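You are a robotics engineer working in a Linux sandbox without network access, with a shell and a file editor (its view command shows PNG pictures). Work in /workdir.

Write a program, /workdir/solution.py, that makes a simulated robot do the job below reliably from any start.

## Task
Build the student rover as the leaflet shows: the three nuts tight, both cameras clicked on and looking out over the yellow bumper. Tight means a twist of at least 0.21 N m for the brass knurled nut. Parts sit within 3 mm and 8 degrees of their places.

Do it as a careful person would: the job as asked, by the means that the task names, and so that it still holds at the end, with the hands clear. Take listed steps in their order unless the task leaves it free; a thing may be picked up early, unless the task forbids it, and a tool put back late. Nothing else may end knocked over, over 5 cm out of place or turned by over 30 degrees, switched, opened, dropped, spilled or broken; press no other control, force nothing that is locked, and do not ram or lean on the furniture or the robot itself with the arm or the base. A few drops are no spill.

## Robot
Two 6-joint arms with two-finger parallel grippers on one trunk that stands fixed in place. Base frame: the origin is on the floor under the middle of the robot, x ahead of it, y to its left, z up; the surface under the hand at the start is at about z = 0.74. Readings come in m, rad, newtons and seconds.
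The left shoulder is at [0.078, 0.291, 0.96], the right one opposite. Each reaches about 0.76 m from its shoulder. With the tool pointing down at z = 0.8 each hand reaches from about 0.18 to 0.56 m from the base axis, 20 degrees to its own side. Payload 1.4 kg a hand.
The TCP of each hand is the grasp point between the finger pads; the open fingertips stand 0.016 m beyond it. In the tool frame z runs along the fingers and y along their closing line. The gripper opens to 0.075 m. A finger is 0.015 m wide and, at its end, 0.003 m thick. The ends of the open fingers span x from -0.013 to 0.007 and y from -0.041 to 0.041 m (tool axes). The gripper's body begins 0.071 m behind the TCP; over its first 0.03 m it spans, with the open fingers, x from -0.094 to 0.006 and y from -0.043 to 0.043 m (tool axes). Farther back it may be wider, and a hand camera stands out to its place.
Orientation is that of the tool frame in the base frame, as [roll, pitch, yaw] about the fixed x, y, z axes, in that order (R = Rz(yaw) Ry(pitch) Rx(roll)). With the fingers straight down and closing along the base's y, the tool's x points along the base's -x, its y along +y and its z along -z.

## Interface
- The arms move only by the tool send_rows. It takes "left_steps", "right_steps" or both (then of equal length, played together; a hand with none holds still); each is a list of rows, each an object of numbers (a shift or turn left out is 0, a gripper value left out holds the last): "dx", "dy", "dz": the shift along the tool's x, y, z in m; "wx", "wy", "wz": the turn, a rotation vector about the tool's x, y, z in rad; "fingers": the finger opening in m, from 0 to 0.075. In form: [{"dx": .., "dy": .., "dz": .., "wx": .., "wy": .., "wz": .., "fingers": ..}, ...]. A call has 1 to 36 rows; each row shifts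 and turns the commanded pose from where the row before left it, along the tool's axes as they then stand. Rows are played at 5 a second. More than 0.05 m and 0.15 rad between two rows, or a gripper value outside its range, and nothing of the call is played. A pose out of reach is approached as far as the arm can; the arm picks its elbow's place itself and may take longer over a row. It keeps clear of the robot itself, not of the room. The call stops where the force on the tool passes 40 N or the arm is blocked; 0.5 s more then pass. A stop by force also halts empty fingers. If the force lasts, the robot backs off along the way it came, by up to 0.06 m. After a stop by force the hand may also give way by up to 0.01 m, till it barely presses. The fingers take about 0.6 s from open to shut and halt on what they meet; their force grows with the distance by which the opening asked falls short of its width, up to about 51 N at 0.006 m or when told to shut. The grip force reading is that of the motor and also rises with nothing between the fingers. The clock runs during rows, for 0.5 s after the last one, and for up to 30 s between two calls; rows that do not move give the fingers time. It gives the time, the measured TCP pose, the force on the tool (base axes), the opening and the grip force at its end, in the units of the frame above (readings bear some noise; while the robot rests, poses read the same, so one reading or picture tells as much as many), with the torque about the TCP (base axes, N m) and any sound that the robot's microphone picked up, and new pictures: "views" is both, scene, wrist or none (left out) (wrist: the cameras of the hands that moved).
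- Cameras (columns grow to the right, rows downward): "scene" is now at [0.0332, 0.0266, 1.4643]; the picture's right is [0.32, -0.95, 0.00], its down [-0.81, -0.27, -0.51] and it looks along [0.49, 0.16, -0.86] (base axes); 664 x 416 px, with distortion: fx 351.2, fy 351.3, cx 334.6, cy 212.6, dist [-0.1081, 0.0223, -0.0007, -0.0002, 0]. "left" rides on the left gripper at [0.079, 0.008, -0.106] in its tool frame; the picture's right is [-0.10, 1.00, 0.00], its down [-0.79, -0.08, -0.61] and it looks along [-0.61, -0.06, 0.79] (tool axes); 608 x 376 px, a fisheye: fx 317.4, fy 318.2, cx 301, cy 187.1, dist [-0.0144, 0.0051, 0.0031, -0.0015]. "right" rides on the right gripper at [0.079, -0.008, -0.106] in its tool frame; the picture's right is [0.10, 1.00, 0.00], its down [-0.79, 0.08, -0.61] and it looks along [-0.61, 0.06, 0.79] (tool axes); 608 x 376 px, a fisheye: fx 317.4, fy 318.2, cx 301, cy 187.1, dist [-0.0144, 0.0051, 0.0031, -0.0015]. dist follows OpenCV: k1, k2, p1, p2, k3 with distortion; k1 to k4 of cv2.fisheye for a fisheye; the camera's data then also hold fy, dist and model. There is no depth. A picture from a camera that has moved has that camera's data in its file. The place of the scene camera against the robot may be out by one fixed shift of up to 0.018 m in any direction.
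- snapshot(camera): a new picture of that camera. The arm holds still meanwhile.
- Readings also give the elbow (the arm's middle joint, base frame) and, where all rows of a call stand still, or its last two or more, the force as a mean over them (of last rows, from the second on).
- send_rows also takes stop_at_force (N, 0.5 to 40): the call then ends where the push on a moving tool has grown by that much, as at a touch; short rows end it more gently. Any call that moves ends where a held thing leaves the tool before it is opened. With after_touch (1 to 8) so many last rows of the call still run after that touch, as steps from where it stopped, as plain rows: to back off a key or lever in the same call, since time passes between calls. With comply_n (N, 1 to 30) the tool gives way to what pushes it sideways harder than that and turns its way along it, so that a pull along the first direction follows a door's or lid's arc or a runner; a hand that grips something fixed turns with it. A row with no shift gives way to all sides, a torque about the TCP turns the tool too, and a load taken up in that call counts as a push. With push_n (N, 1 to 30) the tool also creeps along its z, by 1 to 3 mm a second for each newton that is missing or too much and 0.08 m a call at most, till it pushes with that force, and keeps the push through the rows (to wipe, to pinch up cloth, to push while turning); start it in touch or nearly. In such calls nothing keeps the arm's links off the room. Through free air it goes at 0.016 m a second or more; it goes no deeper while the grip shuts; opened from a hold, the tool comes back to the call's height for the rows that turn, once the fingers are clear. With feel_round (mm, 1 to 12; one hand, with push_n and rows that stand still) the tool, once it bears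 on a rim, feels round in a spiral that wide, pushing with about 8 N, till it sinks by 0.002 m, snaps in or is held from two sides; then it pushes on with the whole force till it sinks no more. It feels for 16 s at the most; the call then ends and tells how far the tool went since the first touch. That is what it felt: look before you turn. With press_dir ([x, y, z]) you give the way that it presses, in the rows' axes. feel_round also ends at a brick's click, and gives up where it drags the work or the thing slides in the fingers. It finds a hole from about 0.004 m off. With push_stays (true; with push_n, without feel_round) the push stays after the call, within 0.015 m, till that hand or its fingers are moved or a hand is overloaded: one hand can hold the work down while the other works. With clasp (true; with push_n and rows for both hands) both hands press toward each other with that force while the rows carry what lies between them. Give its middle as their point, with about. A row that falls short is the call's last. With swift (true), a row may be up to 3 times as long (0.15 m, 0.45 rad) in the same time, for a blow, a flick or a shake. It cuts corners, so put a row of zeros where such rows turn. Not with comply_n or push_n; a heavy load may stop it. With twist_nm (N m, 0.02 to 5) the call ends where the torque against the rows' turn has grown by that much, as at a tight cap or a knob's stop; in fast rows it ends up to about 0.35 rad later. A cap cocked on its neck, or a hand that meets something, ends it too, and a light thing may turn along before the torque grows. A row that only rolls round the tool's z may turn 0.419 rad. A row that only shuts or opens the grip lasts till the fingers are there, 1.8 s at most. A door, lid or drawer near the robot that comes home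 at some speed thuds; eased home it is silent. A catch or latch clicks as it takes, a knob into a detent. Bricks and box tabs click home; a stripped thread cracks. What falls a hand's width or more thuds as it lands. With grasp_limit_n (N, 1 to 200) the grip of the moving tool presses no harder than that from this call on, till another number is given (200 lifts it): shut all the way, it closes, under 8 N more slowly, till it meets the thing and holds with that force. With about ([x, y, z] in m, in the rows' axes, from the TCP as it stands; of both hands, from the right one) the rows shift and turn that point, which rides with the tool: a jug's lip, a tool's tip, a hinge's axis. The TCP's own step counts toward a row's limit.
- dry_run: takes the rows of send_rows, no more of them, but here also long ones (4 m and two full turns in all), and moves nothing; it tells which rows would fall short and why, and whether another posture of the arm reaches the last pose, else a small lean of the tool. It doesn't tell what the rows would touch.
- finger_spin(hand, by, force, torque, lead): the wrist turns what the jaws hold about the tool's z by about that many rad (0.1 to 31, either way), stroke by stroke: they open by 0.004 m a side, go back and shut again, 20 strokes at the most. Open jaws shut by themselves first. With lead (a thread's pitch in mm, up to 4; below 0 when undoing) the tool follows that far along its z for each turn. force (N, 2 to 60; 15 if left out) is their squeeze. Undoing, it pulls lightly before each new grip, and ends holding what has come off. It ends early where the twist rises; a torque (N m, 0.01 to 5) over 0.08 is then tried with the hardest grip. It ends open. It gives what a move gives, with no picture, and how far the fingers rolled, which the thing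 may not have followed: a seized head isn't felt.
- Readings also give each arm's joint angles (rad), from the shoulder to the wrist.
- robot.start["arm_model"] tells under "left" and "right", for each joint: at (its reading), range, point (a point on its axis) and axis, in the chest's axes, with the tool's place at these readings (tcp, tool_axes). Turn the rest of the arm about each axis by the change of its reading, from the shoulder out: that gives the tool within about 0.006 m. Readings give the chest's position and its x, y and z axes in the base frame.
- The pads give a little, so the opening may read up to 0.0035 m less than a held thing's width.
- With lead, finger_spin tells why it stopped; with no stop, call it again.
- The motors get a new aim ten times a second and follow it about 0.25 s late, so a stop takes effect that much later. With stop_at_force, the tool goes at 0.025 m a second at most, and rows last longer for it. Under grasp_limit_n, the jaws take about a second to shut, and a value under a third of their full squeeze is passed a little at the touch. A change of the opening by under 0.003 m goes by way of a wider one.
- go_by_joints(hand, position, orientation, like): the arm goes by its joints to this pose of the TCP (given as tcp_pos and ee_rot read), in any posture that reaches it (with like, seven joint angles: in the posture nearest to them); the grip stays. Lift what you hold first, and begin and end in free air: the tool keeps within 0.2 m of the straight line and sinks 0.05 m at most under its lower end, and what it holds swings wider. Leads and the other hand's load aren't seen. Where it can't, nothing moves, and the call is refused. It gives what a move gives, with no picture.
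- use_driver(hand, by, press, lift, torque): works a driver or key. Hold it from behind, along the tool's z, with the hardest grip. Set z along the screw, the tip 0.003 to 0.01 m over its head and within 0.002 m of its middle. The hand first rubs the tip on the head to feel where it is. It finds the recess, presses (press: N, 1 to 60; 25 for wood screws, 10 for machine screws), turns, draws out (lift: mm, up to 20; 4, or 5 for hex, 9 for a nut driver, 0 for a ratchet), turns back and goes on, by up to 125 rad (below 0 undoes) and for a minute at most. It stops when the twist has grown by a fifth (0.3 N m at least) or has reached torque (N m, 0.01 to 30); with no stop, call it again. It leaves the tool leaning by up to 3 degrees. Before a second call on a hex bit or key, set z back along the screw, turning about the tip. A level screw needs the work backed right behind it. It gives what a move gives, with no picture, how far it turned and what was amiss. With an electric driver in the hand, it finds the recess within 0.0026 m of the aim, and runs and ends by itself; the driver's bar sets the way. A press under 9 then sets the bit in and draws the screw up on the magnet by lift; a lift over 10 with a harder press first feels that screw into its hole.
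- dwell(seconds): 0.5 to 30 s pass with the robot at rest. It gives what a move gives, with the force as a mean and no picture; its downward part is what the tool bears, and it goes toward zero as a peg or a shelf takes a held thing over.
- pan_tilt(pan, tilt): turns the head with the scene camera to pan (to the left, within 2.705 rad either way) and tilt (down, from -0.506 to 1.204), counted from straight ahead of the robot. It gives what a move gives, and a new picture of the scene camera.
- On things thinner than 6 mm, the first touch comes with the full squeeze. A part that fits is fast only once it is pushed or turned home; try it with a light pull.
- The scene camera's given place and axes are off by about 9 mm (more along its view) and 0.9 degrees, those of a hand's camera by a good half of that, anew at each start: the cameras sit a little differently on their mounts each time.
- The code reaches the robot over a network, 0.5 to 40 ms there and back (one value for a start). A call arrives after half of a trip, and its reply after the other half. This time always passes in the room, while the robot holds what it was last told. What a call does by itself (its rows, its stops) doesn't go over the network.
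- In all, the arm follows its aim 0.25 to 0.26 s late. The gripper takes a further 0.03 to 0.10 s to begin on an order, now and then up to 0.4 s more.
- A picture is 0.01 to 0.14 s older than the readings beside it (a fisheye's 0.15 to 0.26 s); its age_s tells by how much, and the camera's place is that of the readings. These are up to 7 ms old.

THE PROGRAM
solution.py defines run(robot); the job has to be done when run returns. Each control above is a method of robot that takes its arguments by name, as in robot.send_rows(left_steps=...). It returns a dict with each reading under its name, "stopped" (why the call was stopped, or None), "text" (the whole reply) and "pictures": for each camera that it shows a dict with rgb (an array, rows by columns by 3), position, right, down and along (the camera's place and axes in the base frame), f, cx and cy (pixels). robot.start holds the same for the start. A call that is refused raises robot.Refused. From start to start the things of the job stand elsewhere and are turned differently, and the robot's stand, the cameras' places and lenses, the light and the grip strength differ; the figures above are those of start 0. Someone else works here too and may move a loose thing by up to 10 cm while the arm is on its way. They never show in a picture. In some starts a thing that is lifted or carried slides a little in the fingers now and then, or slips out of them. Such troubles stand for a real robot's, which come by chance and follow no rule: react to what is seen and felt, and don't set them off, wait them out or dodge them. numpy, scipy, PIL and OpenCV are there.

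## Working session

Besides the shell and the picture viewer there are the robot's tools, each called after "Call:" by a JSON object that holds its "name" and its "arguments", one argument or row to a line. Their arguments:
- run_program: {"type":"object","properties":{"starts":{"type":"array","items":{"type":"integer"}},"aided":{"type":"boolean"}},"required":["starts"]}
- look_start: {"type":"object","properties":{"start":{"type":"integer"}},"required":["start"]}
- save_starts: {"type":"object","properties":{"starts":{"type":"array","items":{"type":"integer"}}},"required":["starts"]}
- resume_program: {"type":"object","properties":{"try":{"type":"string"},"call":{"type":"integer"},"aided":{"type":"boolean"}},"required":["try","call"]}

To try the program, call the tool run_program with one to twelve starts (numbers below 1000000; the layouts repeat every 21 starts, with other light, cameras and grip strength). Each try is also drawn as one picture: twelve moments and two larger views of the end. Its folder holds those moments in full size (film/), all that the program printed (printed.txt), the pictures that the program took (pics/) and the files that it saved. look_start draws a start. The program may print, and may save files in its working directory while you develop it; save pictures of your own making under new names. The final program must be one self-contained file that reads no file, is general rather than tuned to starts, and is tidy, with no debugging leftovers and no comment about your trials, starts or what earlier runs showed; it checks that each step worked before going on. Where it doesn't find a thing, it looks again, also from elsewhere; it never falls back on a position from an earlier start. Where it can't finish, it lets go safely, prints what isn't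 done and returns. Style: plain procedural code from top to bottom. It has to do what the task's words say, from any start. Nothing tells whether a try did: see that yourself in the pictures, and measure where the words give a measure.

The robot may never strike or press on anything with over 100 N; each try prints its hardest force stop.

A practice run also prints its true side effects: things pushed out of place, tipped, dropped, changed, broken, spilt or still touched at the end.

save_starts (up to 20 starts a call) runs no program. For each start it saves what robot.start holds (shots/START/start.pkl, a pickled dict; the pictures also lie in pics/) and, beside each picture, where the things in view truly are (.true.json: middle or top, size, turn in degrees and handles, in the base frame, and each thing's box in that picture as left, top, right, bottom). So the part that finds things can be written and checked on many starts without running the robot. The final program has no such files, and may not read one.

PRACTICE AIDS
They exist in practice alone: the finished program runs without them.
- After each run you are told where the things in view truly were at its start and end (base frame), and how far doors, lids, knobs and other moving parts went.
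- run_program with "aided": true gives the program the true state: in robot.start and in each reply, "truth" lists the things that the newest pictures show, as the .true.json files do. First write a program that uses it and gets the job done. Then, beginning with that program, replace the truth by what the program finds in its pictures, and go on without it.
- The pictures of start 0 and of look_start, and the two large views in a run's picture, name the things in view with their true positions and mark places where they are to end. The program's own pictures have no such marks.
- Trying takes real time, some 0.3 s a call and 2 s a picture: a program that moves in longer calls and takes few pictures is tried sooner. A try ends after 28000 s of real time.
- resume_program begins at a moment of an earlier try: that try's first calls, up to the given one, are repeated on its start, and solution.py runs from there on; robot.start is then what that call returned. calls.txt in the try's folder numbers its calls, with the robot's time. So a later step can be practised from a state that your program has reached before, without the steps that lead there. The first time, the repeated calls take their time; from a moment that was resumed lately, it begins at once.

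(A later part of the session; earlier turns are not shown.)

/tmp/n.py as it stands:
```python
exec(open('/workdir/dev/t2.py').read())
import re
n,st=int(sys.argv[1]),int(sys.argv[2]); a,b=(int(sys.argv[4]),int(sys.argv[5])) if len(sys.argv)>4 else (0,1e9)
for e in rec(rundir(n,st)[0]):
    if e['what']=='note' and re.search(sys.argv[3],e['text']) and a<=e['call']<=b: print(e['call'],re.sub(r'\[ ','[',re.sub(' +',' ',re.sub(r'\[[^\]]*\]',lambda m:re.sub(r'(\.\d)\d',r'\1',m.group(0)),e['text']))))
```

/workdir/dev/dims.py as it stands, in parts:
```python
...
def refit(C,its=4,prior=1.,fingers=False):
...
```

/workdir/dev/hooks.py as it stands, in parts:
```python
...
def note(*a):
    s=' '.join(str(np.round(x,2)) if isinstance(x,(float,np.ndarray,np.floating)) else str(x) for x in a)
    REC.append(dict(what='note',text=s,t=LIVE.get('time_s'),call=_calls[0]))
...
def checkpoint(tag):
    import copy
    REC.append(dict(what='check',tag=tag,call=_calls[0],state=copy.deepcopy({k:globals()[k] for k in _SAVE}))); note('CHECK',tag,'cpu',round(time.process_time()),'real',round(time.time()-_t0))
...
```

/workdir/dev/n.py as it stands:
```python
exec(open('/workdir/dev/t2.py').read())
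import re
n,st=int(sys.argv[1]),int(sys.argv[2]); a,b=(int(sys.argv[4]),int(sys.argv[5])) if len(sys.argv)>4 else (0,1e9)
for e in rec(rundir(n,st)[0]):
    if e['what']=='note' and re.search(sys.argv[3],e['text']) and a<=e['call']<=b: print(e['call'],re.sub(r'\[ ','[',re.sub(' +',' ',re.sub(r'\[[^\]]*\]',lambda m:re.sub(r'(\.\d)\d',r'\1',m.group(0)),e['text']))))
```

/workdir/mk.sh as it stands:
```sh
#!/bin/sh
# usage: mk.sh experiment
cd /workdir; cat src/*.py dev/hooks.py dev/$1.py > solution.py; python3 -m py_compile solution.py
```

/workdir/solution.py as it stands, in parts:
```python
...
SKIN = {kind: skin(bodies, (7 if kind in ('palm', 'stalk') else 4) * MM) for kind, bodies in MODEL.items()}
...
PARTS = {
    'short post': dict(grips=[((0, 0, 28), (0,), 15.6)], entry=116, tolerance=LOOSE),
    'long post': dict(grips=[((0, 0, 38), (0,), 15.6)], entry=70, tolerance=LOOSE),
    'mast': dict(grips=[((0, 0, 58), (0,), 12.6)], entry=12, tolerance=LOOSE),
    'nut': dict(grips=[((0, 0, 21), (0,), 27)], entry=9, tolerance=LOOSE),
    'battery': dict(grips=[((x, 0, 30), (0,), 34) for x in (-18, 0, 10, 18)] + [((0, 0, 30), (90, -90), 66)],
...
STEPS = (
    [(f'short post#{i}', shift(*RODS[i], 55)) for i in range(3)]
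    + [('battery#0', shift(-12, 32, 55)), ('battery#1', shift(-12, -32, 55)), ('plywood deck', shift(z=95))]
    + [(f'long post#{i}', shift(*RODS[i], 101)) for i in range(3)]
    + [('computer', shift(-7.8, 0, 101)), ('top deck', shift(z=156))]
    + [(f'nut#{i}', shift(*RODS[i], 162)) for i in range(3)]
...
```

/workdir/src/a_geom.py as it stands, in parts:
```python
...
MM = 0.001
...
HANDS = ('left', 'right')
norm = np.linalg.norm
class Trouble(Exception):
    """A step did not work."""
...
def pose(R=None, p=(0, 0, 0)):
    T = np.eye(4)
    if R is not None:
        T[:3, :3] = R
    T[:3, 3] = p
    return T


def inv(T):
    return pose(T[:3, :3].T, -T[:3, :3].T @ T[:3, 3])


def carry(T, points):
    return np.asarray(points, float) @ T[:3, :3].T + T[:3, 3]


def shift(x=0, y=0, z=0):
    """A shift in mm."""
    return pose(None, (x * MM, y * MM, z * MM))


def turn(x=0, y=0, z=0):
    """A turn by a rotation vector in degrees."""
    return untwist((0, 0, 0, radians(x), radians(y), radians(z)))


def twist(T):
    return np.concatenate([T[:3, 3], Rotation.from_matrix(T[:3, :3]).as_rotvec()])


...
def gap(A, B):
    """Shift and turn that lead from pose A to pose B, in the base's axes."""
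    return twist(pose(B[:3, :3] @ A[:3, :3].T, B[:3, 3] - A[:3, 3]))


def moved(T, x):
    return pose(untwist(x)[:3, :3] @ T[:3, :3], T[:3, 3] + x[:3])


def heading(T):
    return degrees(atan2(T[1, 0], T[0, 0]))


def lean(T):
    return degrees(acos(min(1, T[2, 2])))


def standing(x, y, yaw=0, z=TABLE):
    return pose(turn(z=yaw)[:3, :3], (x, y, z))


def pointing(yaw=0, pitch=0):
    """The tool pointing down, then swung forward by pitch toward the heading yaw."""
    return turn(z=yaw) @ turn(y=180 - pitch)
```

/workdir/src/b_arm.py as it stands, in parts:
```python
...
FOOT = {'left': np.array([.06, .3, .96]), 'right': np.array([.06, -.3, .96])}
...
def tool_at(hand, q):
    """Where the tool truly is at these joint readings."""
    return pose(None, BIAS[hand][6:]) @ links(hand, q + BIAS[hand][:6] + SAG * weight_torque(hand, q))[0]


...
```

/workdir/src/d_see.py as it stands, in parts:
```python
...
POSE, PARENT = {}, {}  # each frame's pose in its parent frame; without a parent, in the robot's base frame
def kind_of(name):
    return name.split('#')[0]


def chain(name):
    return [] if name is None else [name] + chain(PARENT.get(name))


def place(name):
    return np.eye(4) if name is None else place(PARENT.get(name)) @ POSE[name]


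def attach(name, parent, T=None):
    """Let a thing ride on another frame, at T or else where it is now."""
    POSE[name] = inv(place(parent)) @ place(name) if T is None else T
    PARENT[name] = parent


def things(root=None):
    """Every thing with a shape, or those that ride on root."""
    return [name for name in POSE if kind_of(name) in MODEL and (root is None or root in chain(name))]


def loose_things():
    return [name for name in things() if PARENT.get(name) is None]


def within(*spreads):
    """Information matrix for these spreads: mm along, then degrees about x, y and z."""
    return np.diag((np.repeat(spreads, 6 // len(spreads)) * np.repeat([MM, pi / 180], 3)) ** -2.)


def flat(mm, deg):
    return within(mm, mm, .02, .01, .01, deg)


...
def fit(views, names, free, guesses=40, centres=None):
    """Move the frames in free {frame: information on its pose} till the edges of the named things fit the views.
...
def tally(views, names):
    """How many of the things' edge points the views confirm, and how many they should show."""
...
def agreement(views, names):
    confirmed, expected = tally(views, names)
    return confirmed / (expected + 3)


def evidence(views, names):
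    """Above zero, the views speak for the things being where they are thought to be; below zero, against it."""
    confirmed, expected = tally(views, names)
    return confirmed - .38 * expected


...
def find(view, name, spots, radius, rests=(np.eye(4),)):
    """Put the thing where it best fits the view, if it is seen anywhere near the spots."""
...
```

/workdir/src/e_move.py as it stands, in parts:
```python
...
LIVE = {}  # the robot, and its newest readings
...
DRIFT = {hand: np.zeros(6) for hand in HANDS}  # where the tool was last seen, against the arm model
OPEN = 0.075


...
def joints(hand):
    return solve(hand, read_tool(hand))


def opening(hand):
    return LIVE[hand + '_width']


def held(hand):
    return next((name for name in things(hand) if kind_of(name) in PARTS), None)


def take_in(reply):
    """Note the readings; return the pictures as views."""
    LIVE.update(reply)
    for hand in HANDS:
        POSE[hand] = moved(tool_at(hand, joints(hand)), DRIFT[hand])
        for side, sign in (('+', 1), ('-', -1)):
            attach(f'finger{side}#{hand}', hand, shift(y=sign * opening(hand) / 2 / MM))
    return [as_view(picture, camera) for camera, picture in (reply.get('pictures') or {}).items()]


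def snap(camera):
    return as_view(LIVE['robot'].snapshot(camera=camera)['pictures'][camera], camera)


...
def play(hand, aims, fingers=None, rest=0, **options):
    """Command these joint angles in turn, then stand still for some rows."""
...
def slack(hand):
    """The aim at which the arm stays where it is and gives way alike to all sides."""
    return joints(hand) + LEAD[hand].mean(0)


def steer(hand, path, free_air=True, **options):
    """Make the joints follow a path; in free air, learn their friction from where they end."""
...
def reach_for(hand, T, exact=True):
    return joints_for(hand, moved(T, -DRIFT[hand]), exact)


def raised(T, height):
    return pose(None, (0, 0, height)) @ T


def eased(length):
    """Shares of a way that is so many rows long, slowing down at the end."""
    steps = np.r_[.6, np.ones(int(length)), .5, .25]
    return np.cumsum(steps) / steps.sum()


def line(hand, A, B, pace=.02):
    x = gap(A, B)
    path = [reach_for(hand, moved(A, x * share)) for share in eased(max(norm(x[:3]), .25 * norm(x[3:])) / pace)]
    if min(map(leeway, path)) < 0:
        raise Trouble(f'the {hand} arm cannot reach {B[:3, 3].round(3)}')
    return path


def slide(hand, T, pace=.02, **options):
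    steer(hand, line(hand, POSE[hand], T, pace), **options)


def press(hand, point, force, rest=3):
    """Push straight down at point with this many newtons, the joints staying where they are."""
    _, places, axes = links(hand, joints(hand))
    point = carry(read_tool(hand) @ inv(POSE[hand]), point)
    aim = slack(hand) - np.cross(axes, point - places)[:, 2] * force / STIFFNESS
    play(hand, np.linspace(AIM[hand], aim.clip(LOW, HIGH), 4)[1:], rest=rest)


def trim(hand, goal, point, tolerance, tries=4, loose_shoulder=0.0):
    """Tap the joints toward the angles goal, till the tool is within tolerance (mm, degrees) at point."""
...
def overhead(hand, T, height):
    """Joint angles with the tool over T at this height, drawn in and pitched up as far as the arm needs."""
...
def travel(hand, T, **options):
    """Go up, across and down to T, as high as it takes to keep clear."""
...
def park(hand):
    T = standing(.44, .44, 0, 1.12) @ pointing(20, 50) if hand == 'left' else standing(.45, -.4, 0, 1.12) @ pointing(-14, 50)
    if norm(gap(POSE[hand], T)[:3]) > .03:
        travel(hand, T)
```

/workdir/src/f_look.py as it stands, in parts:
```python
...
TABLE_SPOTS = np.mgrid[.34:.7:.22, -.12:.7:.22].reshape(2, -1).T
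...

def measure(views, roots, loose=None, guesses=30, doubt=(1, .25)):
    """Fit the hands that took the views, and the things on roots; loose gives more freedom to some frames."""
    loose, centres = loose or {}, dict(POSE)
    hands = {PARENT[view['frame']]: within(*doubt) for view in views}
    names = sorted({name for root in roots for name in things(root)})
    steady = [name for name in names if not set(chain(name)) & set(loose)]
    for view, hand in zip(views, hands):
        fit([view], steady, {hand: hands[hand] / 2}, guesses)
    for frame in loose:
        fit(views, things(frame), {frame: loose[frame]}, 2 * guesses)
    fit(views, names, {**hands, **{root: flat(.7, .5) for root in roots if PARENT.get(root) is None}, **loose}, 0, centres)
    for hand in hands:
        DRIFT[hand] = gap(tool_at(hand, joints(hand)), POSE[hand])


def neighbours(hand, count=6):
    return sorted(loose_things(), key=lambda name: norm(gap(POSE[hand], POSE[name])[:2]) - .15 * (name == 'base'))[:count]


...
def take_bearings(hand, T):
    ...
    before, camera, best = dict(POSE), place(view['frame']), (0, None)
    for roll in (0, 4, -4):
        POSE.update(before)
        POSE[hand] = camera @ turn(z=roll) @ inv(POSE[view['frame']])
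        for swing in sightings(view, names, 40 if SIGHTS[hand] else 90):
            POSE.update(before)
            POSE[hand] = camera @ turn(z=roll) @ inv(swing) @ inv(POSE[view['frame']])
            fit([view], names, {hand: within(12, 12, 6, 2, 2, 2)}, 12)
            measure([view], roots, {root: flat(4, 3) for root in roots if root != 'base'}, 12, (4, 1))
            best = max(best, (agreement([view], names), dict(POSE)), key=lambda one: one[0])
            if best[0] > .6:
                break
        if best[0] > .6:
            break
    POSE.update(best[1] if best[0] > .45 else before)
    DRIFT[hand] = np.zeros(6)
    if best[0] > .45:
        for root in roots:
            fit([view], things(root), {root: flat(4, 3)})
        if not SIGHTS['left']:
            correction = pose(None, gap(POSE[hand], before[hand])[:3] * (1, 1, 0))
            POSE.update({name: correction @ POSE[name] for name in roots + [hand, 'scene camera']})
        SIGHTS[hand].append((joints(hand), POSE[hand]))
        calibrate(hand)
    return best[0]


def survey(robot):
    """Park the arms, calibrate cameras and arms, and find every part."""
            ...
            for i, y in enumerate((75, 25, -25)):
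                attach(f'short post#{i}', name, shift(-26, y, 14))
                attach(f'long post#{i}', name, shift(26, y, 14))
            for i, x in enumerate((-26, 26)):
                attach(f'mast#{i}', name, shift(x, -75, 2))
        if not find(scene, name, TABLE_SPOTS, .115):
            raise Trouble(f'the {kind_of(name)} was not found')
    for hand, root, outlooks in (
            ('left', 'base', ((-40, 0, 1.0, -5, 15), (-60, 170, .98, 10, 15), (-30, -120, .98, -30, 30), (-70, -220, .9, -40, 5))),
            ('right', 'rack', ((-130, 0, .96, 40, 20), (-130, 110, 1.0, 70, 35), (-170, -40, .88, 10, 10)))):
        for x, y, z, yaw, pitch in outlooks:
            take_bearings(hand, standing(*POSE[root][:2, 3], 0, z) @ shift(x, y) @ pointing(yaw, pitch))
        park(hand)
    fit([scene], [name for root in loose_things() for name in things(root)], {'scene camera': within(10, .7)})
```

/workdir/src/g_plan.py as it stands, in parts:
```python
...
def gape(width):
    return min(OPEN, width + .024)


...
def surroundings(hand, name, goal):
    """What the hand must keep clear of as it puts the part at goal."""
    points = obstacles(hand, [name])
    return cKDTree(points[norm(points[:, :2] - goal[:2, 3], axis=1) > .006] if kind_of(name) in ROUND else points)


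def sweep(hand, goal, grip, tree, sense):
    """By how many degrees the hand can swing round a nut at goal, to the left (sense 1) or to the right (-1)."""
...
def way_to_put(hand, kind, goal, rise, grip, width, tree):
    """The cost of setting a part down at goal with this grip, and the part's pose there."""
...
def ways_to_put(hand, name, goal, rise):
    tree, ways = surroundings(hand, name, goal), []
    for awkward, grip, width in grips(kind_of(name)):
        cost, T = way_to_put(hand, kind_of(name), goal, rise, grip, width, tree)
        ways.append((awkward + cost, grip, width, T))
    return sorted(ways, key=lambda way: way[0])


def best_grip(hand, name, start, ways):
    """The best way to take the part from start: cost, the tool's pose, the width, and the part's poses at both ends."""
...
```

```bash
cd /workdir; python3 - <<'E'
s=open('src/f_look.py').read()
a=s.index('def measure('); b=s.index('def neighbours')
s=s[:a]+'''def refit(views, names, frame, info, guesses):
    """Fit one frame, with more freedom if the views ask for it. Returns whether they did."""
    start, best = POSE[frame], (-1, None, 0)
    for level_, width in enumerate((1, 5)):
        if best[0] < .66 and (guesses or not level_):
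            POSE[frame] = start
            fit(views, names, {frame: info / width ** 2}, guesses * width)
            confirmed, expected = tally(views, names)
            best = max(best, ((confirmed - 4 * level_) / (expected + 3) - .1 * level_, POSE[frame], level_),
                       key=lambda one: one[0])
    POSE[frame] = best[1]
    return best[2] > 0


def measure(views, roots, loose=None, guesses=30, doubt=(1, .25)):
    """Fit the hands that took the views, and the things on roots; loose gives more freedom to some frames."""
    loose, centres = loose or {}, dict(POSE)
    hands = {PARENT[view['frame']]: within(*doubt) for view in views}
    names = sorted({name for root in roots for name in things(root)})
    steady = [name for name in names if not set(chain(name)) & set(loose)]
    jobs = [([view], steady, hand, hands[hand] / 2, guesses) for view, hand in zip(views, hands)]
    for job in jobs + [(views, things(frame), frame, loose[frame], 2 * guesses) for frame in loose]:
        if refit(*job):
            note('WIDE', job[2], twist(inv(centres[job[2]]) @ POSE[job[2]]) * 1e3)
            centres[job[2]] = POSE[job[2]]
    fit(views, names, {**hands, **{root: flat(.7, .5) for root in roots if PARENT.get(root) is None}, **loose}, 0, centres)
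    for hand in hands:
        DRIFT[hand] = gap(tool_at(hand, joints(hand)), POSE[hand])


def face_about(view, name):
    """Turn a thing's model round if the view shows its lenses or ports on the other side."""
    before, proof = POSE[name], evidence([view], [name])
    if kind_of(name) in ('computer', 'black camera', 'white camera'):
        POSE[name] = before @ turn(z=180)
        note('face', name, proof, evidence([view], [name]))
        if evidence([view], [name]) > proof + 3:
            return True
    POSE[name] = before
    return False


'''+s[b:]
s=s.replace('''    travel(hand, T)
    view, roots = snap''','''    travel(hand, tool_at(hand, overhead(hand, T, T[2, 3])))
    view, roots = snap''').replace('''            measure([view], roots, {root: flat(4, 3) for root in roots if root != 'base'}, 12, (4, 1))
''','''            fit([view], names, {hand: within(4, 1), **{root: flat(3, 2) for root in roots}}, 12)
''').replace('''            fit([view], things(root), {root: flat(4, 3)})
''','''            fit([view], things(root), {root: flat(4, 3)})
            face_about(view, root)
''').replace(", guesses=30, doubt=(1, .25))",", guesses=30)").replace("within(*doubt)","within(1, .25)").replace("(-70, -220, .9, -40, 5)","(-90, -220, .9, -20, 20)")
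s=s.replace("            fit([view], names, {hand: within(4, 1), **{root: flat(3, 2) for root in roots}}, 12)\n",'''            fit([view], things('base'), {hand: within(6, 1.4)}, 12)
            for root in roots[1:]:
                fit([view], things(root), {root: flat(4, 3)}, 24)
            fit([view], names, {hand: within(6, 1.4), **dict.fromkeys(roots, flat(4, 3)), 'base': flat(.7, .5)}, 0,
                {root: before[root] for root in roots})
''')
s+='''

def take_stock(missing=()):
    """Look at the table with the arms out of the way, and find again what is no longer in its place."""
    for hand in HANDS[::-1]:
        park(hand)
    scene, gone = snap('scene'), []
    for name in loose_things():
        before = POSE[name]
        fit([scene], things(name), {name: flat(1.5, 1)}, 12)
        if name in missing or evidence([scene], things(name)) < -1:
            gone.append((name, before))
            before = standing(0, 0)
        POSE[name] = before
    for name, before in gone:
        if not find(scene, name, [before[:2, 3]], .13) and not find(scene, name, TABLE_SPOTS, .115):
            raise Trouble(f'the {kind_of(name)} was not found')
        note('REFOUND', name, gap(before, POSE[name]) * 1e3)
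'''
open('src/f_look.py','w').write(s)
E
cat > src/h_work.py <<'E'


# ---------------------------------------------------------------- picking

def in_hand(hand):
    return inv(POSE[hand]) @ place(held(hand))


def take_hold(hand, name):
    attach('grip#' + hand, hand, shift(z=8))
    attach(name, 'grip#' + hand)


def pick(hand, name, grip, width, start):
    spin, root = inv(place(name)) @ start, chain(name)[-1]
    travel(hand, raised(start @ grip, .04), fingers=OPEN)
    roots = set(neighbours(hand) + [root])
    for height in (.022, 0):
        view = snap(hand)
        measure([view], roots)
        fit([view], things(root), {root: flat(9, 4)}, 150)
        measure([view], roots, guesses=0)
        note('pick look', name, agreement([view], [name]), DRIFT[hand] * 1e3)
        if face_about(view, name) or agreement([view], [name]) < .42:
            raise Trouble(f'the {kind_of(name)} is not as it was seen before')
        T = raised(place(name) @ spin @ grip, height)
        slide(hand, T, .012, fingers=OPEN if height else gape(width), rest=1)
        trim(hand, reach_for(hand, T), T[:3, 3], (1.5, 1.5, 4, 3, 3, 4) if height else (.8, .8, 1.2, 1.2, 1.2, 3))
    note('at grip', gap(T, POSE[hand]) * 1e3)
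    play(hand, [slack(hand)], fingers=width + .003, rest=1)
    play(hand, [], fingers=0, rest=4, grasp_limit_n=200)
    view = snap(hand)
    attach(name, None)
    measure([view], roots | {name}, {name: within(1.5, 1.5, .1, .7, .7, 3)})
    note('gripped', opening(hand) * 1e3, LIVE[hand + '_gripper_force'], agreement([view], [name]), twist(inv(spin @ grip) @ inv(place(name)) @ POSE[hand]) * 1e3)
    if not -.0035 < opening(hand) - width < .002 or opening(hand) < .0008:
        raise Trouble(f'the fingers missed the {kind_of(name)}')
    take_hold(hand, name)
    POSE[name] = POSE[name] @ spin
    slide(hand, raised(POSE[hand], .04), .012, free_air=False)


def look_at_load(hands, roots, loose=None):
    """Measure the part that the first of the hands holds against the things on roots."""
    name, frame = held(hands[0]), 'grip#' + hands[0]
    views = [snap(hand) for hand in hands]
    measure(views, roots + [name], {frame: within(.7, .3, .7, .5, 1.2, .5), **(loose or {})})
    note('load', agreement(views, [name]), agreement(views, things('base')), tally(views, things('base'))[1], twist(shift(z=-8) @ POSE[frame]) * 1e3)
    return views


def let_go(hand, parent):
    name = held(hand)
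    play(hand, [slack(hand)], rest=1)
    play(hand, [], fingers=opening(hand) + .013, rest=3)
    attach(name, parent)


def set_down(hand, spot):
    name = held(hand)
    travel(hand, raised(spot @ inv(in_hand(hand)), .025))
    look_at_load([hand], neighbours(hand))
    slide(hand, raised(spot @ inv(in_hand(hand)), -.003), .008, free_air=False)
    let_go(hand, None)
    POSE[name] = standing(*POSE[name][:2, 3], heading(POSE[name]))
    slide(hand, raised(POSE[hand], .04), .012, free_air=False)


def bring_near(name, ways):
    """Move a part to a free spot from which the left hand can take it to its place."""
    kind = kind_of(name)
    tree = cKDTree(np.vstack([carry(place(other), SKIN[kind_of(other)])[:, :2] for other in loose_things() if other != name]))
    spots = [standing(x, y, yaw) for x in np.arange(.31, .47, .03) for y in np.arange(-.08, .5, .03) for yaw in range(-90, 91, 30)]
    spots = [T for T in spots if tree.query(carry(T, SKIN[kind][::5])[:, :2])[0].min() > .022]
    spots.sort(key=lambda T: norm(T[:2, 3] - (.35, .12)) + abs(heading(T) + 30) / 2000)
    best, count = (np.inf,), 0
    for T in spots:
        onward = best_grip('left', name, T, ways)[0]
        for hand in HANDS if onward < best[0] else ():
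            way = best_grip(hand, name, place(name), ways_to_put(hand, name, T, .03))
            if onward + way[0] < best[0]:
                best = onward + way[0], hand, way
        count += best[0] < np.inf
        if count > 8:
            break
    if best[0] == np.inf:
        return
    _, hand, (_, grip, width, start, spot) = best
    note('bring', name, hand, best[0], 180 - lean(grip), spot[:2, 3], heading(spot))
    park(HANDS[hand == 'left'])
    pick(hand, name, grip, width, start)
    set_down(hand, spot)
    park('right')


def fetch(name, seat):
    """Take a part into the left hand, so that it can go to its seat."""
    ways = ways_to_put('left', name, place('base') @ seat, (PARTS[kind_of(name)]['entry'] + 12) * MM)
    if best_grip('left', name, place(name), ways)[0] > ways[0][0] + 3:
        bring_near(name, ways)
    cost, *way = best_grip('left', name, place(name), ways)
    if not way:
        raise Trouble(f'no grip takes the {kind_of(name)} to its place')
    grip, width, start, goal = way
    note('PLAN', name, cost, degrees(asin(-grip[2, 0])), width * 1e3, heading(start @ grip @ turn(y=180)), heading(goal @ grip @ turn(y=180)))
    pick('left', name, grip, width, start)


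# ---------------------------------------------------------------- fitting

def tool_over(seat, height):
    """The left tool's pose that holds its part so many mm over the seat."""
    return place('base') @ seat @ shift(z=height) @ inv(in_hand('left'))


def offset(name, seat):
    """How far a part is from its seat, in mm."""
    return gap(place('base') @ seat, place(name))[:3] / MM


def watch(seat, entry):
    """Bring the right hand's camera to look at a seat from the side."""
    x, y, z = (place('base') @ seat)[:3, 3]
    T = standing(x - .1, POSE['base'][1, 3] - .25, 0, max(.97, z + entry * MM + .07)) @ pointing(66, 38)
    travel('right', tool_at('right', overhead('right', T, T[2, 3])))


def line_up(name, seat, eyes):
    """Steer the part by sight till it hangs just over where it enters; returns the joints' way in from there."""
    part = PARTS[kind_of(name)]
    down = np.eye(6)[1] * MM / (norm((place(name)[:3, 3] - FOOT['left'])[:2]) - .02)
    for count in range(7):
        views = look_at_load(eyes, ['base'])
        if evidence(views, things('base')) < -5:
            raise Trouble('the rover is not where it was')
        touch = reach_for('left', tool_over(seat, part['entry']))
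        note('hover', count, offset(name, seat) - (0, 0, part['entry']), gap(place('base') @ seat, place(name))[3:] * 57.3)
        if count == 0:
            steer('left', [joints('left') * (1 - s) + (touch - 6 * down) * s for s in eased(1)])
        if trim('left', touch - 5 * down, place(name)[:3, 3], part['tolerance'], 3, .005) == 0 and count:
            break
        play('left', [], rest=1)
    start = joints('left')
    start[1] = touch[1]
    return [start + down * mm for mm in (-2, 0, 2)]


def swing(seat, angle, sink=0.0, pace=7.5, **options):
    """Turn the left hand about the upright through a seat."""
    axis, start = place('base') @ seat, POSE['left']
    steer('left', [reach_for('left', axis @ turn(z=angle * s) @ shift(z=-sink * s) @ inv(axis) @ start)
                   for s in eased(abs(angle) / pace)], free_air=False, rest=1, **options)


def enter(name, seat, eyes):
    """Lower the part into or onto what takes it; returns whether it went in."""
    kind, entry = kind_of(name), PARTS[kind_of(name)]['entry']
    path = line_up(name, seat, eyes)
    T = moved(tool_at('left', path[-1]), DRIFT['left'])
    steer('left', path + line('left', T, raised(T, -min(9, entry - 2) * MM), .005), free_air=False, rest=2)
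    look_at_load(eyes, ['base'])
    note('ENGAGE', name, offset(name, seat) - (0, 0, entry), LIVE['left_contact_force'])
    if kind == 'nut':
        tree = surroundings('left', name, place(name))
        swing(seat, -sweep('left', place('base') @ seat @ shift(z=entry), inv(in_hand('left')), tree, -1), 4, twist_nm=.4)
        slide('left', raised(POSE['left'], .006), free_air=False, rest=2)
        look_at_load(eyes, ['base'])
        note('PULL', offset(name, seat), LIVE['left_contact_force'])
        return offset(name, seat)[2] < entry + 2
    return offset(name, seat)[2] < entry - (1.5 if 'camera' in kind else 4)


def insert(name, seat, watched):
    """Carry the held part to its seat and get it started there; returns the seat as turned for this grip."""
    kind, entry, goal = kind_of(name), PARTS[kind_of(name)]['entry'], place('base') @ seat
    cost, goal = way_to_put('left', kind, goal, (entry + 8) * MM, inv(in_hand('left')), opening('left') - .003,
                            surroundings('left', name, goal))
    note('insert', cost)
    seat = inv(place('base')) @ goal
    for attempt in range(3):
        eyes = HANDS if watched or attempt else HANDS[:1]
        travel('left', tool_over(seat, entry + 14))
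        if len(eyes) > 1:
            watch(seat, entry)
        if enter(name, seat, eyes):
            return seat, eyes
        slide('left', raised(POSE['left'], (entry + 12 - offset(name, seat)[2]) * MM), .008, free_air=False)
    raise Trouble(f'the {kind} did not go in')


def push_home(name, seat, eyes):
    kind = kind_of(name)
    lowest = max(0, 116 - in_hand('left')[2, 3] / MM + 52 / POSE['left'][2, 2]) if kind == 'short post' else -2
    slide('left', tool_over(seat, lowest), .008, free_air=False, rest=2)
    for force in () if lowest > 0 else (10, 16, 22, 28, 34) if 'camera' in kind else (10, 20):
        press('left', place(name)[:3, 3], force)
        look_at_load(eyes, ['base'])
        note('PRESS', force, offset(name, seat), LIVE['left_contact_force'], HEARD)
        if any('click' in sound for sound in HEARD):
            break
    if 'black' in kind or 'mast' in kind:
        press('left', place(name)[:3, 3], -7)
        look_at_load(eyes, ['base'])
        note('PULL', offset(name, seat), LIVE['left_contact_force'], HEARD)
        slide('left', tool_over(seat, lowest), .008, free_air=False, rest=2)
    let_go('left', 'base')
    POSE[name] = seat
    slide('left', raised(POSE['left'], .015) @ shift(z=-20), .012, free_air=False, rest=1)
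    views = [snap(hand) for hand in eyes]
    measure(views, ['base'], {name: within(1, 1, 3, 1, 1, 1)})
    note('SEATED', name, agreement(views, [name]), offset(name, seat), twist(inv(seat) @ POSE[name])[3:] * 57.3)
    POSE[name] = seat


def tighten(name, seat):
    """Screw a started nut down, stroke by stroke, till it resists."""
    grip, tree, stops = inv(in_hand('left')), surroundings('left', name, place(name)), 0
    grip = pose(grip[:3, :3], (0, 0, .011)) @ shift(z=-10)
    left, right = (sweep('left', place('base') @ seat @ shift(z=4), grip, tree, sense) for sense in (1, -1))
    note('sweep', left, right)
    for stroke in range(int(3200 / (left + right)) + 4):
        height = np.clip(offset(name, seat)[2], 0, 8)
        let_go('left', 'base')
        POSE[name] = seat @ shift(z=height)
        if stops == 2:
            break
        now = heading(inv(place('base') @ seat) @ POSE['left'] @ inv(grip))
        steer('left', [reach_for('left', place(name) @ turn(z=now + (left - now) * s) @ grip) for s in eased(abs(left - now) / 7.5)], rest=2)
        view = snap('left')
        measure([view], ['base'], {name: within(.3, .3, 1, .5, .5, 1)})
        height = offset(name, seat)[2]
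        note('stroke', stroke, offset(name, seat), agreement([view], [name]), gap(place(name) @ turn(z=left) @ grip, POSE['left']) * 1e3)
        play('left', [slack('left')], fingers=0, rest=5, grasp_limit_n=30)
        take_hold('left', name)
        try:
            swing(seat, -left - right, (left + right) / 360 * 1.25, 7.5 if height > 1.3 else 2, twist_nm=.3)
        except Trouble:
            note('STOP', LIVE['stopped'], heading(inv(place('base') @ seat) @ POSE['left'] @ inv(grip)) - left, LIVE['left_ft_torque'], HEARD)
            stops += 1
    slide('left', raised(POSE['left'], .015) @ shift(z=-20), .012, free_air=False, rest=1)


def install(name, seat, attempt):
    if held('left') != name:
        fetch(name, seat)
    checkpoint('picked ' + name)
    HEARD.clear()
    seat, eyes = insert(name, seat, attempt or name in ('top deck', 'crossbar', 'white camera', 'black camera'))
    if kind_of(name) == 'nut':
        park('right')
        tighten(name, seat)
    else:
        push_home(name, seat, eyes)
    park('right')
    checkpoint('put ' + name)
E
python3 - <<'E'
s=open('/workdir/src/e_move.py').read()
s=s.replace("OPEN = 0.075\n","HEARD = []  # the sounds that the microphone picked up\nOPEN = 0.075\n").replace("    LIVE.update(reply)\n","    LIVE.update(reply)\n    HEARD.extend(row for row in reply.get('text', '').split('\\n') if any(w in row for w in ('sound', 'click', 'heard', 'thud', 'crack')))\n")
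open('/workdir/src/e_move.py','w').write(s)
E
cat > dev/x1.py <<'E'
def experiment(robot):
    survey(robot); checkpoint('survey')
    for name,seat in STEPS: install(name,seat,0)
E
./mk.sh x1
```

```text
(no output)
```

Call:
{"name": "run_program", "arguments": {
  "starts": [13,9,6,18],
  "aided": true
}}

```text
start 13: the program ran to its end; ended at 411 s after 331 calls; force stops 0; side effects: rt long is still touched; picture: runs/017_start13/film.png
truly, at the start (base frame, m): round drive base middle [0.52, 0.232, 0.826], turned -94.0 degrees; blue battery pack middle [0.441, 0.048, 0.755], turned -88.0 degrees; blue battery pack middle [0.455, -0.023, 0.755], turned -98.0 degrees; short black post middle [0.534, 0.02, 0.774], turned -90.0 degrees; long silver post middle [0.586, 0.02, 0.782], turned -90.0 degrees; short black post middle [0.534, -0.03, 0.774], turned -90.0 degrees; long silver post middle [0.586, -0.03, 0.782], turned -90.0 degrees; short black post middle [0.534, -0.08, 0.774], turned -90.0 degrees; long silver post middle [0.586, -0.08, 0.782], turned -90.0 degrees; plywood deck middle [0.359, 0.501, 0.748], turned -82.0 degrees; mini computer middle [0.466, -0.153, 0.754], turned -91.0 degrees; black top deck middle [0.538, 0.468, 0.75], turned -88.0 degrees; mast rod middle [0.534, -0.13, 0.789], turned -90.0 degrees; mast rod middle [0.586, -0.13, 0.789], turned -90.0 degrees; red crossbar middle [0.359, 0.226, 0.751], turned -81.0 degrees; brass knurled nut middle [0.359, 0.038, 0.748], turned 177.0 degrees
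truly, at the end (base frame, m): round drive base middle [0.52, 0.232, 0.826], turned -94.0 degrees; long silver post middle [0.578, 0.227, 0.869], turned -64.0 degrees; long silver post middle [0.586, -0.03, 0.782], turned -90.0 degrees; short black post middle [0.484, 0.159, 0.815], turned -65.0 degrees; long silver post middle [0.586, -0.08, 0.782], turned -90.0 degrees; plywood deck middle [0.524, 0.232, 0.844], turned -94.0 degrees; mini computer middle [0.466, -0.153, 0.754], turned -91.0 degrees; black top deck middle [0.538, 0.468, 0.75], turned -88.0 degrees; mast rod middle [0.534, -0.13, 0.789], turned -90.0 degrees; mast rod middle [0.586, -0.13, 0.789], turned -90.0 degrees; red crossbar middle [0.359, 0.226, 0.751], turned -81.0 degrees; brass knurled nut middle [0.359, 0.038, 0.748], turned 177.0 degrees; brass knurled nut middle [0.295, 0.046, 0.748], turned -161.0 degrees; brass knurled nut middle [0.425, -0.085, 0.748], turned -178.0 degrees; stereo camera middle [0.304, -0.059, 0.753], turned -105.0 degrees; white mast camera middle [0.334, 0.11, 0.757], turned -62.0 degrees
  play(hand, np.linspace(AIM[hand], aim.clip(LOW, HIGH), 4)[1:], rest=rest)
    ~~~~^^^^^^^^^^^^^^^^^^^^^^^^^^^^^^^^^^^^^^^^^^^^^^^^^^^^^^^^^^^^^^^^^^^^^
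  File "solution.py", line 690, in play
    check_stop(hand)
    ~~~~~~~~~~^^^^^^
  File "solution.py", line 673, in check_stop
    raise Trouble(f'the {hand} arm stopped: {LIVE["stopped"] or "out of reach"}')
<run_path>.Trouble: the left arm stopped: stopped in row 6 (left hand): the arm was blocked; the commanded pose is now the measured one

start 9: the program ran to its end; ended at 236 s after 179 calls; force stops 0; side effects: none; picture: runs/017_start9/film.png
truly, at the start (base frame, m): round drive base middle [0.508, 0.216, 0.826], turned -72.0 degrees; blue battery pack middle [0.438, 0.037, 0.755], turned -96.0 degrees; blue battery pack middle [0.449, -0.021, 0.755], turned -97.0 degrees; short black post middle [0.534, 0.02, 0.774], turned -90.0 degrees; long silver post middle [0.586, 0.02, 0.782], turned -90.0 degrees; short black post middle [0.534, -0.03, 0.774], turned -90.0 degrees; long silver post middle [0.586, -0.03, 0.782], turned -90.0 degrees; short black post middle [0.534, -0.08, 0.774], turned -90.0 degrees; long silver post middle [0.586, -0.08, 0.782], turned -90.0 degrees; plywood deck middle [0.356, 0.523, 0.748], turned -86.0 degrees; mini computer middle [0.428, -0.146, 0.754], turned -100.0 degrees; black top deck middle [0.541, 0.485, 0.75], turned -95.0 degrees; mast rod middle [0.534, -0.13, 0.789], turned -90.0 degrees; mast rod middle [0.586, -0.13, 0.789], turned -90.0 degrees; red crossbar middle [0.314, 0.299, 0.751], turned -104.0 degrees; brass knurled nut middle [0.316, 0.074, 0.748], turned 175.0 degrees
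truly, at the end (base frame, m): round drive base middle [0.508, 0.216, 0.826], turned -72.0 degrees; blue battery pack middle [0.487, 0.243, 0.81], turned -72.0 degrees; blue battery pack middle [0.449, -0.021, 0.755], turned -97.0 degrees; short black post middle [0.564, 0.233, 0.815], turned -62.0 degrees; long silver post middle [0.586, 0.02, 0.782], turned -90.0 degrees; short black post middle [0.457, 0.278, 0.815], turned -51.0 degrees; long silver post middle [0.586, -0.03, 0.782], turned -90.0 degrees; short black post middle [0.503, 0.135, 0.815], turned -73.0 degrees; long silver post middle [0.586, -0.08, 0.782], turned -90.0 degrees; plywood deck middle [0.356, 0.523, 0.748], turned -86.0 degrees; mini computer middle [0.428, -0.146, 0.754], turned -100.0 degrees; black top deck middle [0.541, 0.485, 0.75], turned -95.0 degrees; mast rod middle [0.534, -0.13, 0.789], turned -90.0 degrees; mast rod middle [0.586, -0.13, 0.789], turned -90.0 degrees; red crossbar middle [0.314, 0.299, 0.751], turned -104.0 degrees; brass knurled nut middle [0.316, 0.074, 0.748], turned 175.0 degrees
ion.py", line 1428, in run
    try: experiment(_Robot(robot))
         ~~~~~~~~~~^^^^^^^^^^^^^^^
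  File "solution.py", line 1433, in experiment
    for name,seat in STEPS: install(name,seat,0)
                            ~~~~~~~^^^^^^^^^^^^^
  File "solution.py", line 1371, in install
    fetch(name, seat)
    ~~~~~^^^^^^^^^^^^
  File "solution.py", line 1229, in fetch
    raise Trouble(f'no grip takes the {kind_of(name)} to its place')
<run_path>.Trouble: no grip takes the battery to its place

start 6: the program ran to its end; ended at 444 s after 347 calls; force stops 0; side effects: rt long is still touched; picture: runs/017_start6/film.png
truly, at the start (base frame, m): round drive base middle [0.476, 0.236, 0.826], turned -91.0 degrees; blue battery pack middle [0.515, 0.091, 0.755], turned -89.0 degrees; blue battery pack middle [0.435, 0.034, 0.755], turned -80.0 degrees; short black post middle [0.534, 0.02, 0.774], turned -90.0 degrees; long silver post middle [0.586, 0.02, 0.782], turned -90.0 degrees; short black post middle [0.534, -0.03, 0.774], turned -90.0 degrees; long silver post middle [0.586, -0.03, 0.782], turned -90.0 degrees; short black post middle [0.534, -0.08, 0.774], turned -90.0 degrees; long silver post middle [0.586, -0.08, 0.782], turned -90.0 degrees; plywood deck middle [0.35, 0.472, 0.748], turned -95.0 degrees; mini computer middle [0.455, -0.118, 0.754], turned -80.0 degrees; black top deck middle [0.536, 0.475, 0.75], turned -81.0 degrees; mast rod middle [0.534, -0.13, 0.789], turned -90.0 degrees; mast rod middle [0.586, -0.13, 0.789], turned -90.0 degrees; red crossbar middle [0.298, 0.26, 0.751], turned -87.0 degrees; brass knurled nut middle [0.343, 0.061, 0.748], turned 163.0 degrees
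truly, at the end (base frame, m): round drive base middle [0.476, 0.236, 0.826], turned -91.0 degrees; blue battery pack middle [0.464, 0.204, 0.81], turned 89.0 degrees; blue battery pack middle [0.465, 0.268, 0.81], turned -91.0 degrees; long silver post middle [0.534, 0.235, 0.868], turned -70.0 degrees; short black post middle [0.446, 0.311, 0.815], turned -50.0 degrees; long silver post middle [0.447, 0.311, 0.869], turned -58.0 degrees; short black post middle [0.445, 0.161, 0.815], turned -71.0 degrees; long silver post middle [0.446, 0.161, 0.869], turned -71.0 degrees; plywood deck middle [0.48, 0.235, 0.843], turned -91.0 degrees; mini computer middle [0.455, -0.118, 0.754], turned -80.0 degrees; black top deck middle [0.536, 0.475, 0.75], turned -81.0 degrees; mast rod middle [0.534, -0.13, 0.789], turned -90.0 degrees; mast rod middle [0.586, -0.13, 0.789], turned -90.0 degrees; red crossbar middle [0.298, 0.26, 0.751], turned -87.0 degrees; brass knurled nut middle [0.343, 0.061, 0.748], turned 163.0 degrees; brass knurled nut middle [0.285, 0.032, 0.748], turned -173.0 degrees
  play(hand, np.linspace(AIM[hand], aim.clip(LOW, HIGH), 4)[1:], rest=rest)
    ~~~~^^^^^^^^^^^^^^^^^^^^^^^^^^^^^^^^^^^^^^^^^^^^^^^^^^^^^^^^^^^^^^^^^^^^^
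  File "solution.py", line 690, in play
    check_stop(hand)
    ~~~~~~~~~~^^^^^^
  File "solution.py", line 673, in check_stop
    raise Trouble(f'the {hand} arm stopped: {LIVE["stopped"] or "out of reach"}')
<run_path>.Trouble: the left arm stopped: stopped in row 6 (left hand): the arm was blocked; the commanded pose is now the measured one

start 18: the program ran to its end; ended at 325 s after 242 calls; force stops 0; side effects: none; picture: runs/017_start18/film.png
truly, at the start (base frame, m): round drive base middle [0.481, 0.209, 0.826], turned -93.0 degrees; blue battery pack middle [0.461, 0.043, 0.755], turned -87.0 degrees; blue battery pack middle [0.44, -0.015, 0.755], turned -93.0 degrees; short black post middle [0.534, 0.02, 0.774], turned -90.0 degrees; long silver post middle [0.586, 0.02, 0.782], turned -90.0 degrees; short black post middle [0.534, -0.03, 0.774], turned -90.0 degrees; long silver post middle [0.586, -0.03, 0.782], turned -90.0 degrees; short black post middle [0.534, -0.08, 0.774], turned -90.0 degrees; long silver post middle [0.586, -0.08, 0.782], turned -90.0 degrees; plywood deck middle [0.341, 0.463, 0.748], turned -94.0 degrees; mini computer middle [0.458, -0.123, 0.754], turned -112.0 degrees; black top deck middle [0.531, 0.455, 0.75], turned -82.0 degrees; mast rod middle [0.534, -0.13, 0.789], turned -90.0 degrees; mast rod middle [0.586, -0.13, 0.789], turned -90.0 degrees; red crossbar middle [0.32, 0.278, 0.751], turned -110.0 degrees; brass knurled nut middle [0.377, 0.041, 0.748], turned 174.0 degrees
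truly, at the end (base frame, m): round drive base middle [0.481, 0.209, 0.826], turned -93.0 degrees; blue battery pack middle [0.467, 0.178, 0.81], turned -93.0 degrees; blue battery pack middle [0.471, 0.242, 0.81], turned -93.0 degrees; short black post middle [0.539, 0.206, 0.815], turned -74.0 degrees; long silver post middle [0.586, 0.02, 0.782], turned -90.0 degrees; short black post middle [0.455, 0.286, 0.815], turned -53.0 degrees; long silver post middle [0.586, -0.03, 0.782], turned -90.0 degrees; short black post middle [0.447, 0.136, 0.815], turned -76.0 degrees; long silver post middle [0.586, -0.08, 0.782], turned -90.0 degrees; plywood deck middle [0.343, 0.465, 0.748], turned -94.0 degrees; mini computer middle [0.458, -0.123, 0.754], turned -112.0 degrees; black top deck middle [0.531, 0.455, 0.75], turned -82.0 degrees; mast rod middle [0.534, -0.13, 0.789], turned -90.0 degrees; mast rod middle [0.586, -0.13, 0.789], turned -90.0 degrees; red crossbar middle [0.32, 0.278, 0.751], turned -110.0 degrees; brass knurled nut middle [0.377, 0.041, 0.748], turned 174.0 degrees
n e['result']
                ~^^^^^^^^
  File "solution.py", line 717, in steer
    play(hand, aims, **options)
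    ~~~~^^^^^^^^^^^^^^^^^^^^^^^
  File "solution.py", line 690, in play
    check_stop(hand)
    ~~~~~~~~~~^^^^^^
  File "solution.py", line 673, in check_stop
    raise Trouble(f'the {hand} arm stopped: {LIVE["stopped"] or "out of reach"}')
<run_path>.Trouble: the left arm stopped: stopped in row 6 (left hand): the held thing left the tool; the commanded pose is now the measured one
```

```bash
cd /workdir; for s in 13 9 6 18; do echo == $s; python3 dev/n.py 17 $s 'WIDE|SEATED|bring|Trouble|Error' | cut -c1-150; done
```

```text
== 13
67 SEATED short post#0 0.65 [-0.3 -0.4 0.2] [-0.0 -0.3 0.0]
96 SEATED short post#1 0.6 [0.1 -0.2 -0.3] [0.2 -0.0 -0.0]
128 SEATED short post#2 0.63 [0.3 -0.0 -0.1] [-0.0 0.1 0.0]
191 SEATED battery#0 0.79 [0.0 0.6 0.6] [0.1 -0.2 0.0]
205 WIDE battery#1 [-5.9 0.4 0.0 -1.7 -0.5 -6.9]
245 SEATED battery#1 0.76 [-0.5 -0.0 0.2] [0.0 -0.0 0.0]
295 SEATED plywood deck 0.76 [-0.1 0.0 2.7] [0.0 -0.2 0.7]
331 Traceback (most recent call last):
 File "solution.py", line 1428, in run
 try: experiment(_Robot(robot))
 ~~~~~~~~~~^^^^^^^^^^^^^^^
 File "solution.py", line 1433, in experiment
 for name,seat in STEPS: install(name,seat,0)
 ~~~~~~~^^^^^^^^^^^^^
 File "solution.py", line 1379, in install
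 push_home(name, seat, eyes)
 ~~~~~~~~~^^^^^^^^^^^^^^^^^^
 File "solution.py", line 1322, in push_home
 press('left', place(name)[:3, 3], force)
 ~~~~~^^^^^^^^^^^^^^^^^^^^^^^^^^^^^^^^^^^
 File "solution.py", line 754, in press
 play(hand, np.linspace(AIM[hand], aim.clip(LOW, HIGH), 4)[1:], rest=rest)
 ~~~~^^^^^^^^^^^^^^^^^^^^^^^^^^^^^^^^^^^^^^^^^^^^^^^^^^^^^^^^^^^^^^^^^^^^^
 File "solution.py", line 690, in play
 check_stop(hand)
 ~~~~~~~~~~^^^^^^
 File "solution.py", line 673, in check_stop
 raise Trouble(f'the {hand} arm stopped: {LIVE["stopped"] or "out of reach"}')
<run_path>.Trouble: the left arm stopped: stopped in row 6 (left hand): the arm was blocked; the commanded pose is now the measured one

== 9
69 SEATED short post#0 0.66 [0.0 -0.5 0.2] [-0.0 -0.1 0.0]
104 SEATED short post#1 0.43 [0.4 -0.2 -0.6] [-0.0 0.2 -0.0]
137 SEATED short post#2 0.66 [-0.2 -0.3 -0.1] [0.0 0.1 0.0]
179 SEATED battery#0 0.78 [-0.4 0.1 0.1] [0.1 -0.1 -0.1]
179 Traceback (most recent call last):
 File "solution.py", line 1428, in run
 try: experiment(_Robot(robot))
 ~~~~~~~~~~^^^^^^^^^^^^^^^
 File "solution.py", line 1433, in experiment
 for name,seat in STEPS: install(name,seat,0)
 ~~~~~~~^^^^^^^^^^^^^
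 File "solution.py", line 1371, in install
 fetch(name, seat)
 ~~~~~^^^^^^^^^^^^
 File "solution.py", line 1229, in fetch
 raise Trouble(f'no grip takes the {kind_of(name)} to its place')
<run_path>.Trouble: no grip takes the battery to its place

== 6
67 SEATED short post#0 0.65 [-0.5 0.1 0.4] [-0.1 -0.3 0.0]
94 SEATED short post#1 0.54 [0.3 -0.5 -0.7 ] [-0.3 -0.1 -0. ]
124 SEATED short post#2 0.63 [0.2 -0.2 -0.4] [0.0 -0.2 -0.0]
161 SEATED battery#0 0.76 [0.2 -0.0 0.1] [-0.1 -0.0 0.0]
196 SEATED battery#1 0.74 [-0.1 -0.1 0.6] [0.0 0.1 0.1]
226 SEATED plywood deck 0.7 [-0.8 -0.4 0.0] [-0.0 0.2 -0.2]
265 WIDE left [6.5 -1.3 1.9 5.5 21.4 -1.8]
265 SEATED long post#0 0.69 [-0.3 0.1 0.9] [0.0 0.0 0.0]
306 WIDE left [8.7 -1.5 1.1 5.4 20.4 -5.7]
306 SEATED long post#1 0.73 [0.3 0.2 0.0] [0.0 -0.7 -0.0]
347 Traceback (most recent call last):
 File "solution.py", line 1428, in run
 try: experiment(_Robot(robot))
 ~~~~~~~~~~^^^^^^^^^^^^^^^
 File "solution.py", line 1433, in experiment
 for name,seat in STEPS: install(name,seat,0)
 ~~~~~~~^^^^^^^^^^^^^
 File "solution.py", line 1379, in install
 push_home(name, seat, eyes)
 ~~~~~~~~~^^^^^^^^^^^^^^^^^^
 File "solution.py", line 1322, in push_home
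 press('left', place(name)[:3, 3], force)
 ~~~~~^^^^^^^^^^^^^^^^^^^^^^^^^^^^^^^^^^^
 File "solution.py", line 754, in press
 play(hand, np.linspace(AIM[hand], aim.clip(LOW, HIGH), 4)[1:], rest=rest)
 ~~~~^^^^^^^^^^^^^^^^^^^^^^^^^^^^^^^^^^^^^^^^^^^^^^^^^^^^^^^^^^^^^^^^^^^^^
 File "solution.py", line 690, in play
 check_stop(hand)
 ~~~~~~~~~~^^^^^^
 File "solution.py", line 673, in check_stop
 raise Trouble(f'the {hand} arm stopped: {LIVE["stopped"] or "out of reach"}')
<run_path>.Trouble: the left arm stopped: stopped in row 6 (left hand): the arm was blocked; the commanded pose is now the measured one

== 18
61 SEATED short post#0 0.66 [-0.1 -0.2 -0.0] [-0.0 -0.2 0. ]
99 SEATED short post#1 0.6 [0.3 -0.4 -0.7] [0.1 -0.1 -0.0]
116 WIDE grip#left [3.9 -0.0 6.1 3.6 -7.8 2.0]
131 SEATED short post#2 0.65 [0.5 0.4 -0.2] [0.1 0.0 -0.0]
175 SEATED battery#0 0.77 [-0.2 -0.0 0.0] [0.0 -0.2 0.0]
175 bring battery#1 left 3.46 5.0 [0.4 -0.0] -60.0
229 SEATED battery#1 0.52 [-0.5 -0.5 1.1] [0.0 -0.1 0.1 ]
242 Traceback (most recent call last):
 File "solution.py", line 1428, in run
 try: experiment(_Robot(robot))
 ~~~~~~~~~~^^^^^^^^^^^^^^^
 File "solution.py", line 1433, in experiment
 for name,seat in STEPS: install(name,seat,0)
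 ~~~~~~~^^^^^^^^^^^^^
 File "solution.py", line 1371, in install
 fetch(name, seat)
 ~~~~~^^^^^^^^^^^^
 File "solution.py", line 1232, in fetch
 pick('left', name, grip, width, start)
 ~~~~^^^^^^^^^^^^^^^^^^^^^^^^^^^^^^^^^^
 File "solution.py", line 1166, in pick
 slide(hand, raised(POSE[hand], .04), .012, free_air=False)
 ~~~~~^^^^^^^^^^^^^^^^^^^^^^^^^^^^^^^^^^^^^^^^^^^^^^^^^^^^^
 File "solution.py", line 746, in slide
 steer(hand, line(hand, POSE[hand], T, pace), **options)
 ~~~~~^^^^^^^^^^^^^^^^^^^^^^^^^^^^^^^^^^^^^^^^^^^^^^^^^^
 File "solution.py", line 1410, in g
 e['result']=f(*a,**k); return e['result']
 ~^^^^^^^^
 File "solution.py", line 717, in steer
 play(hand, aims, **options)
 ~~~~^^^^^^^^^^^^^^^^^^^^^^^
 File "solution.py", line 690, in play
 check_stop(hand)
 ~~~~~~~~~~^^^^^^
 File "solution.py", line 673, in check_stop
 raise Trouble(f'the {hand} arm stopped: {LIVE["stopped"] or "out of reach"}')
<run_path>.Trouble: the left arm stopped: stopped in row 6 (left hand): the held thing left the tool; the commanded pose is now the measured one
```

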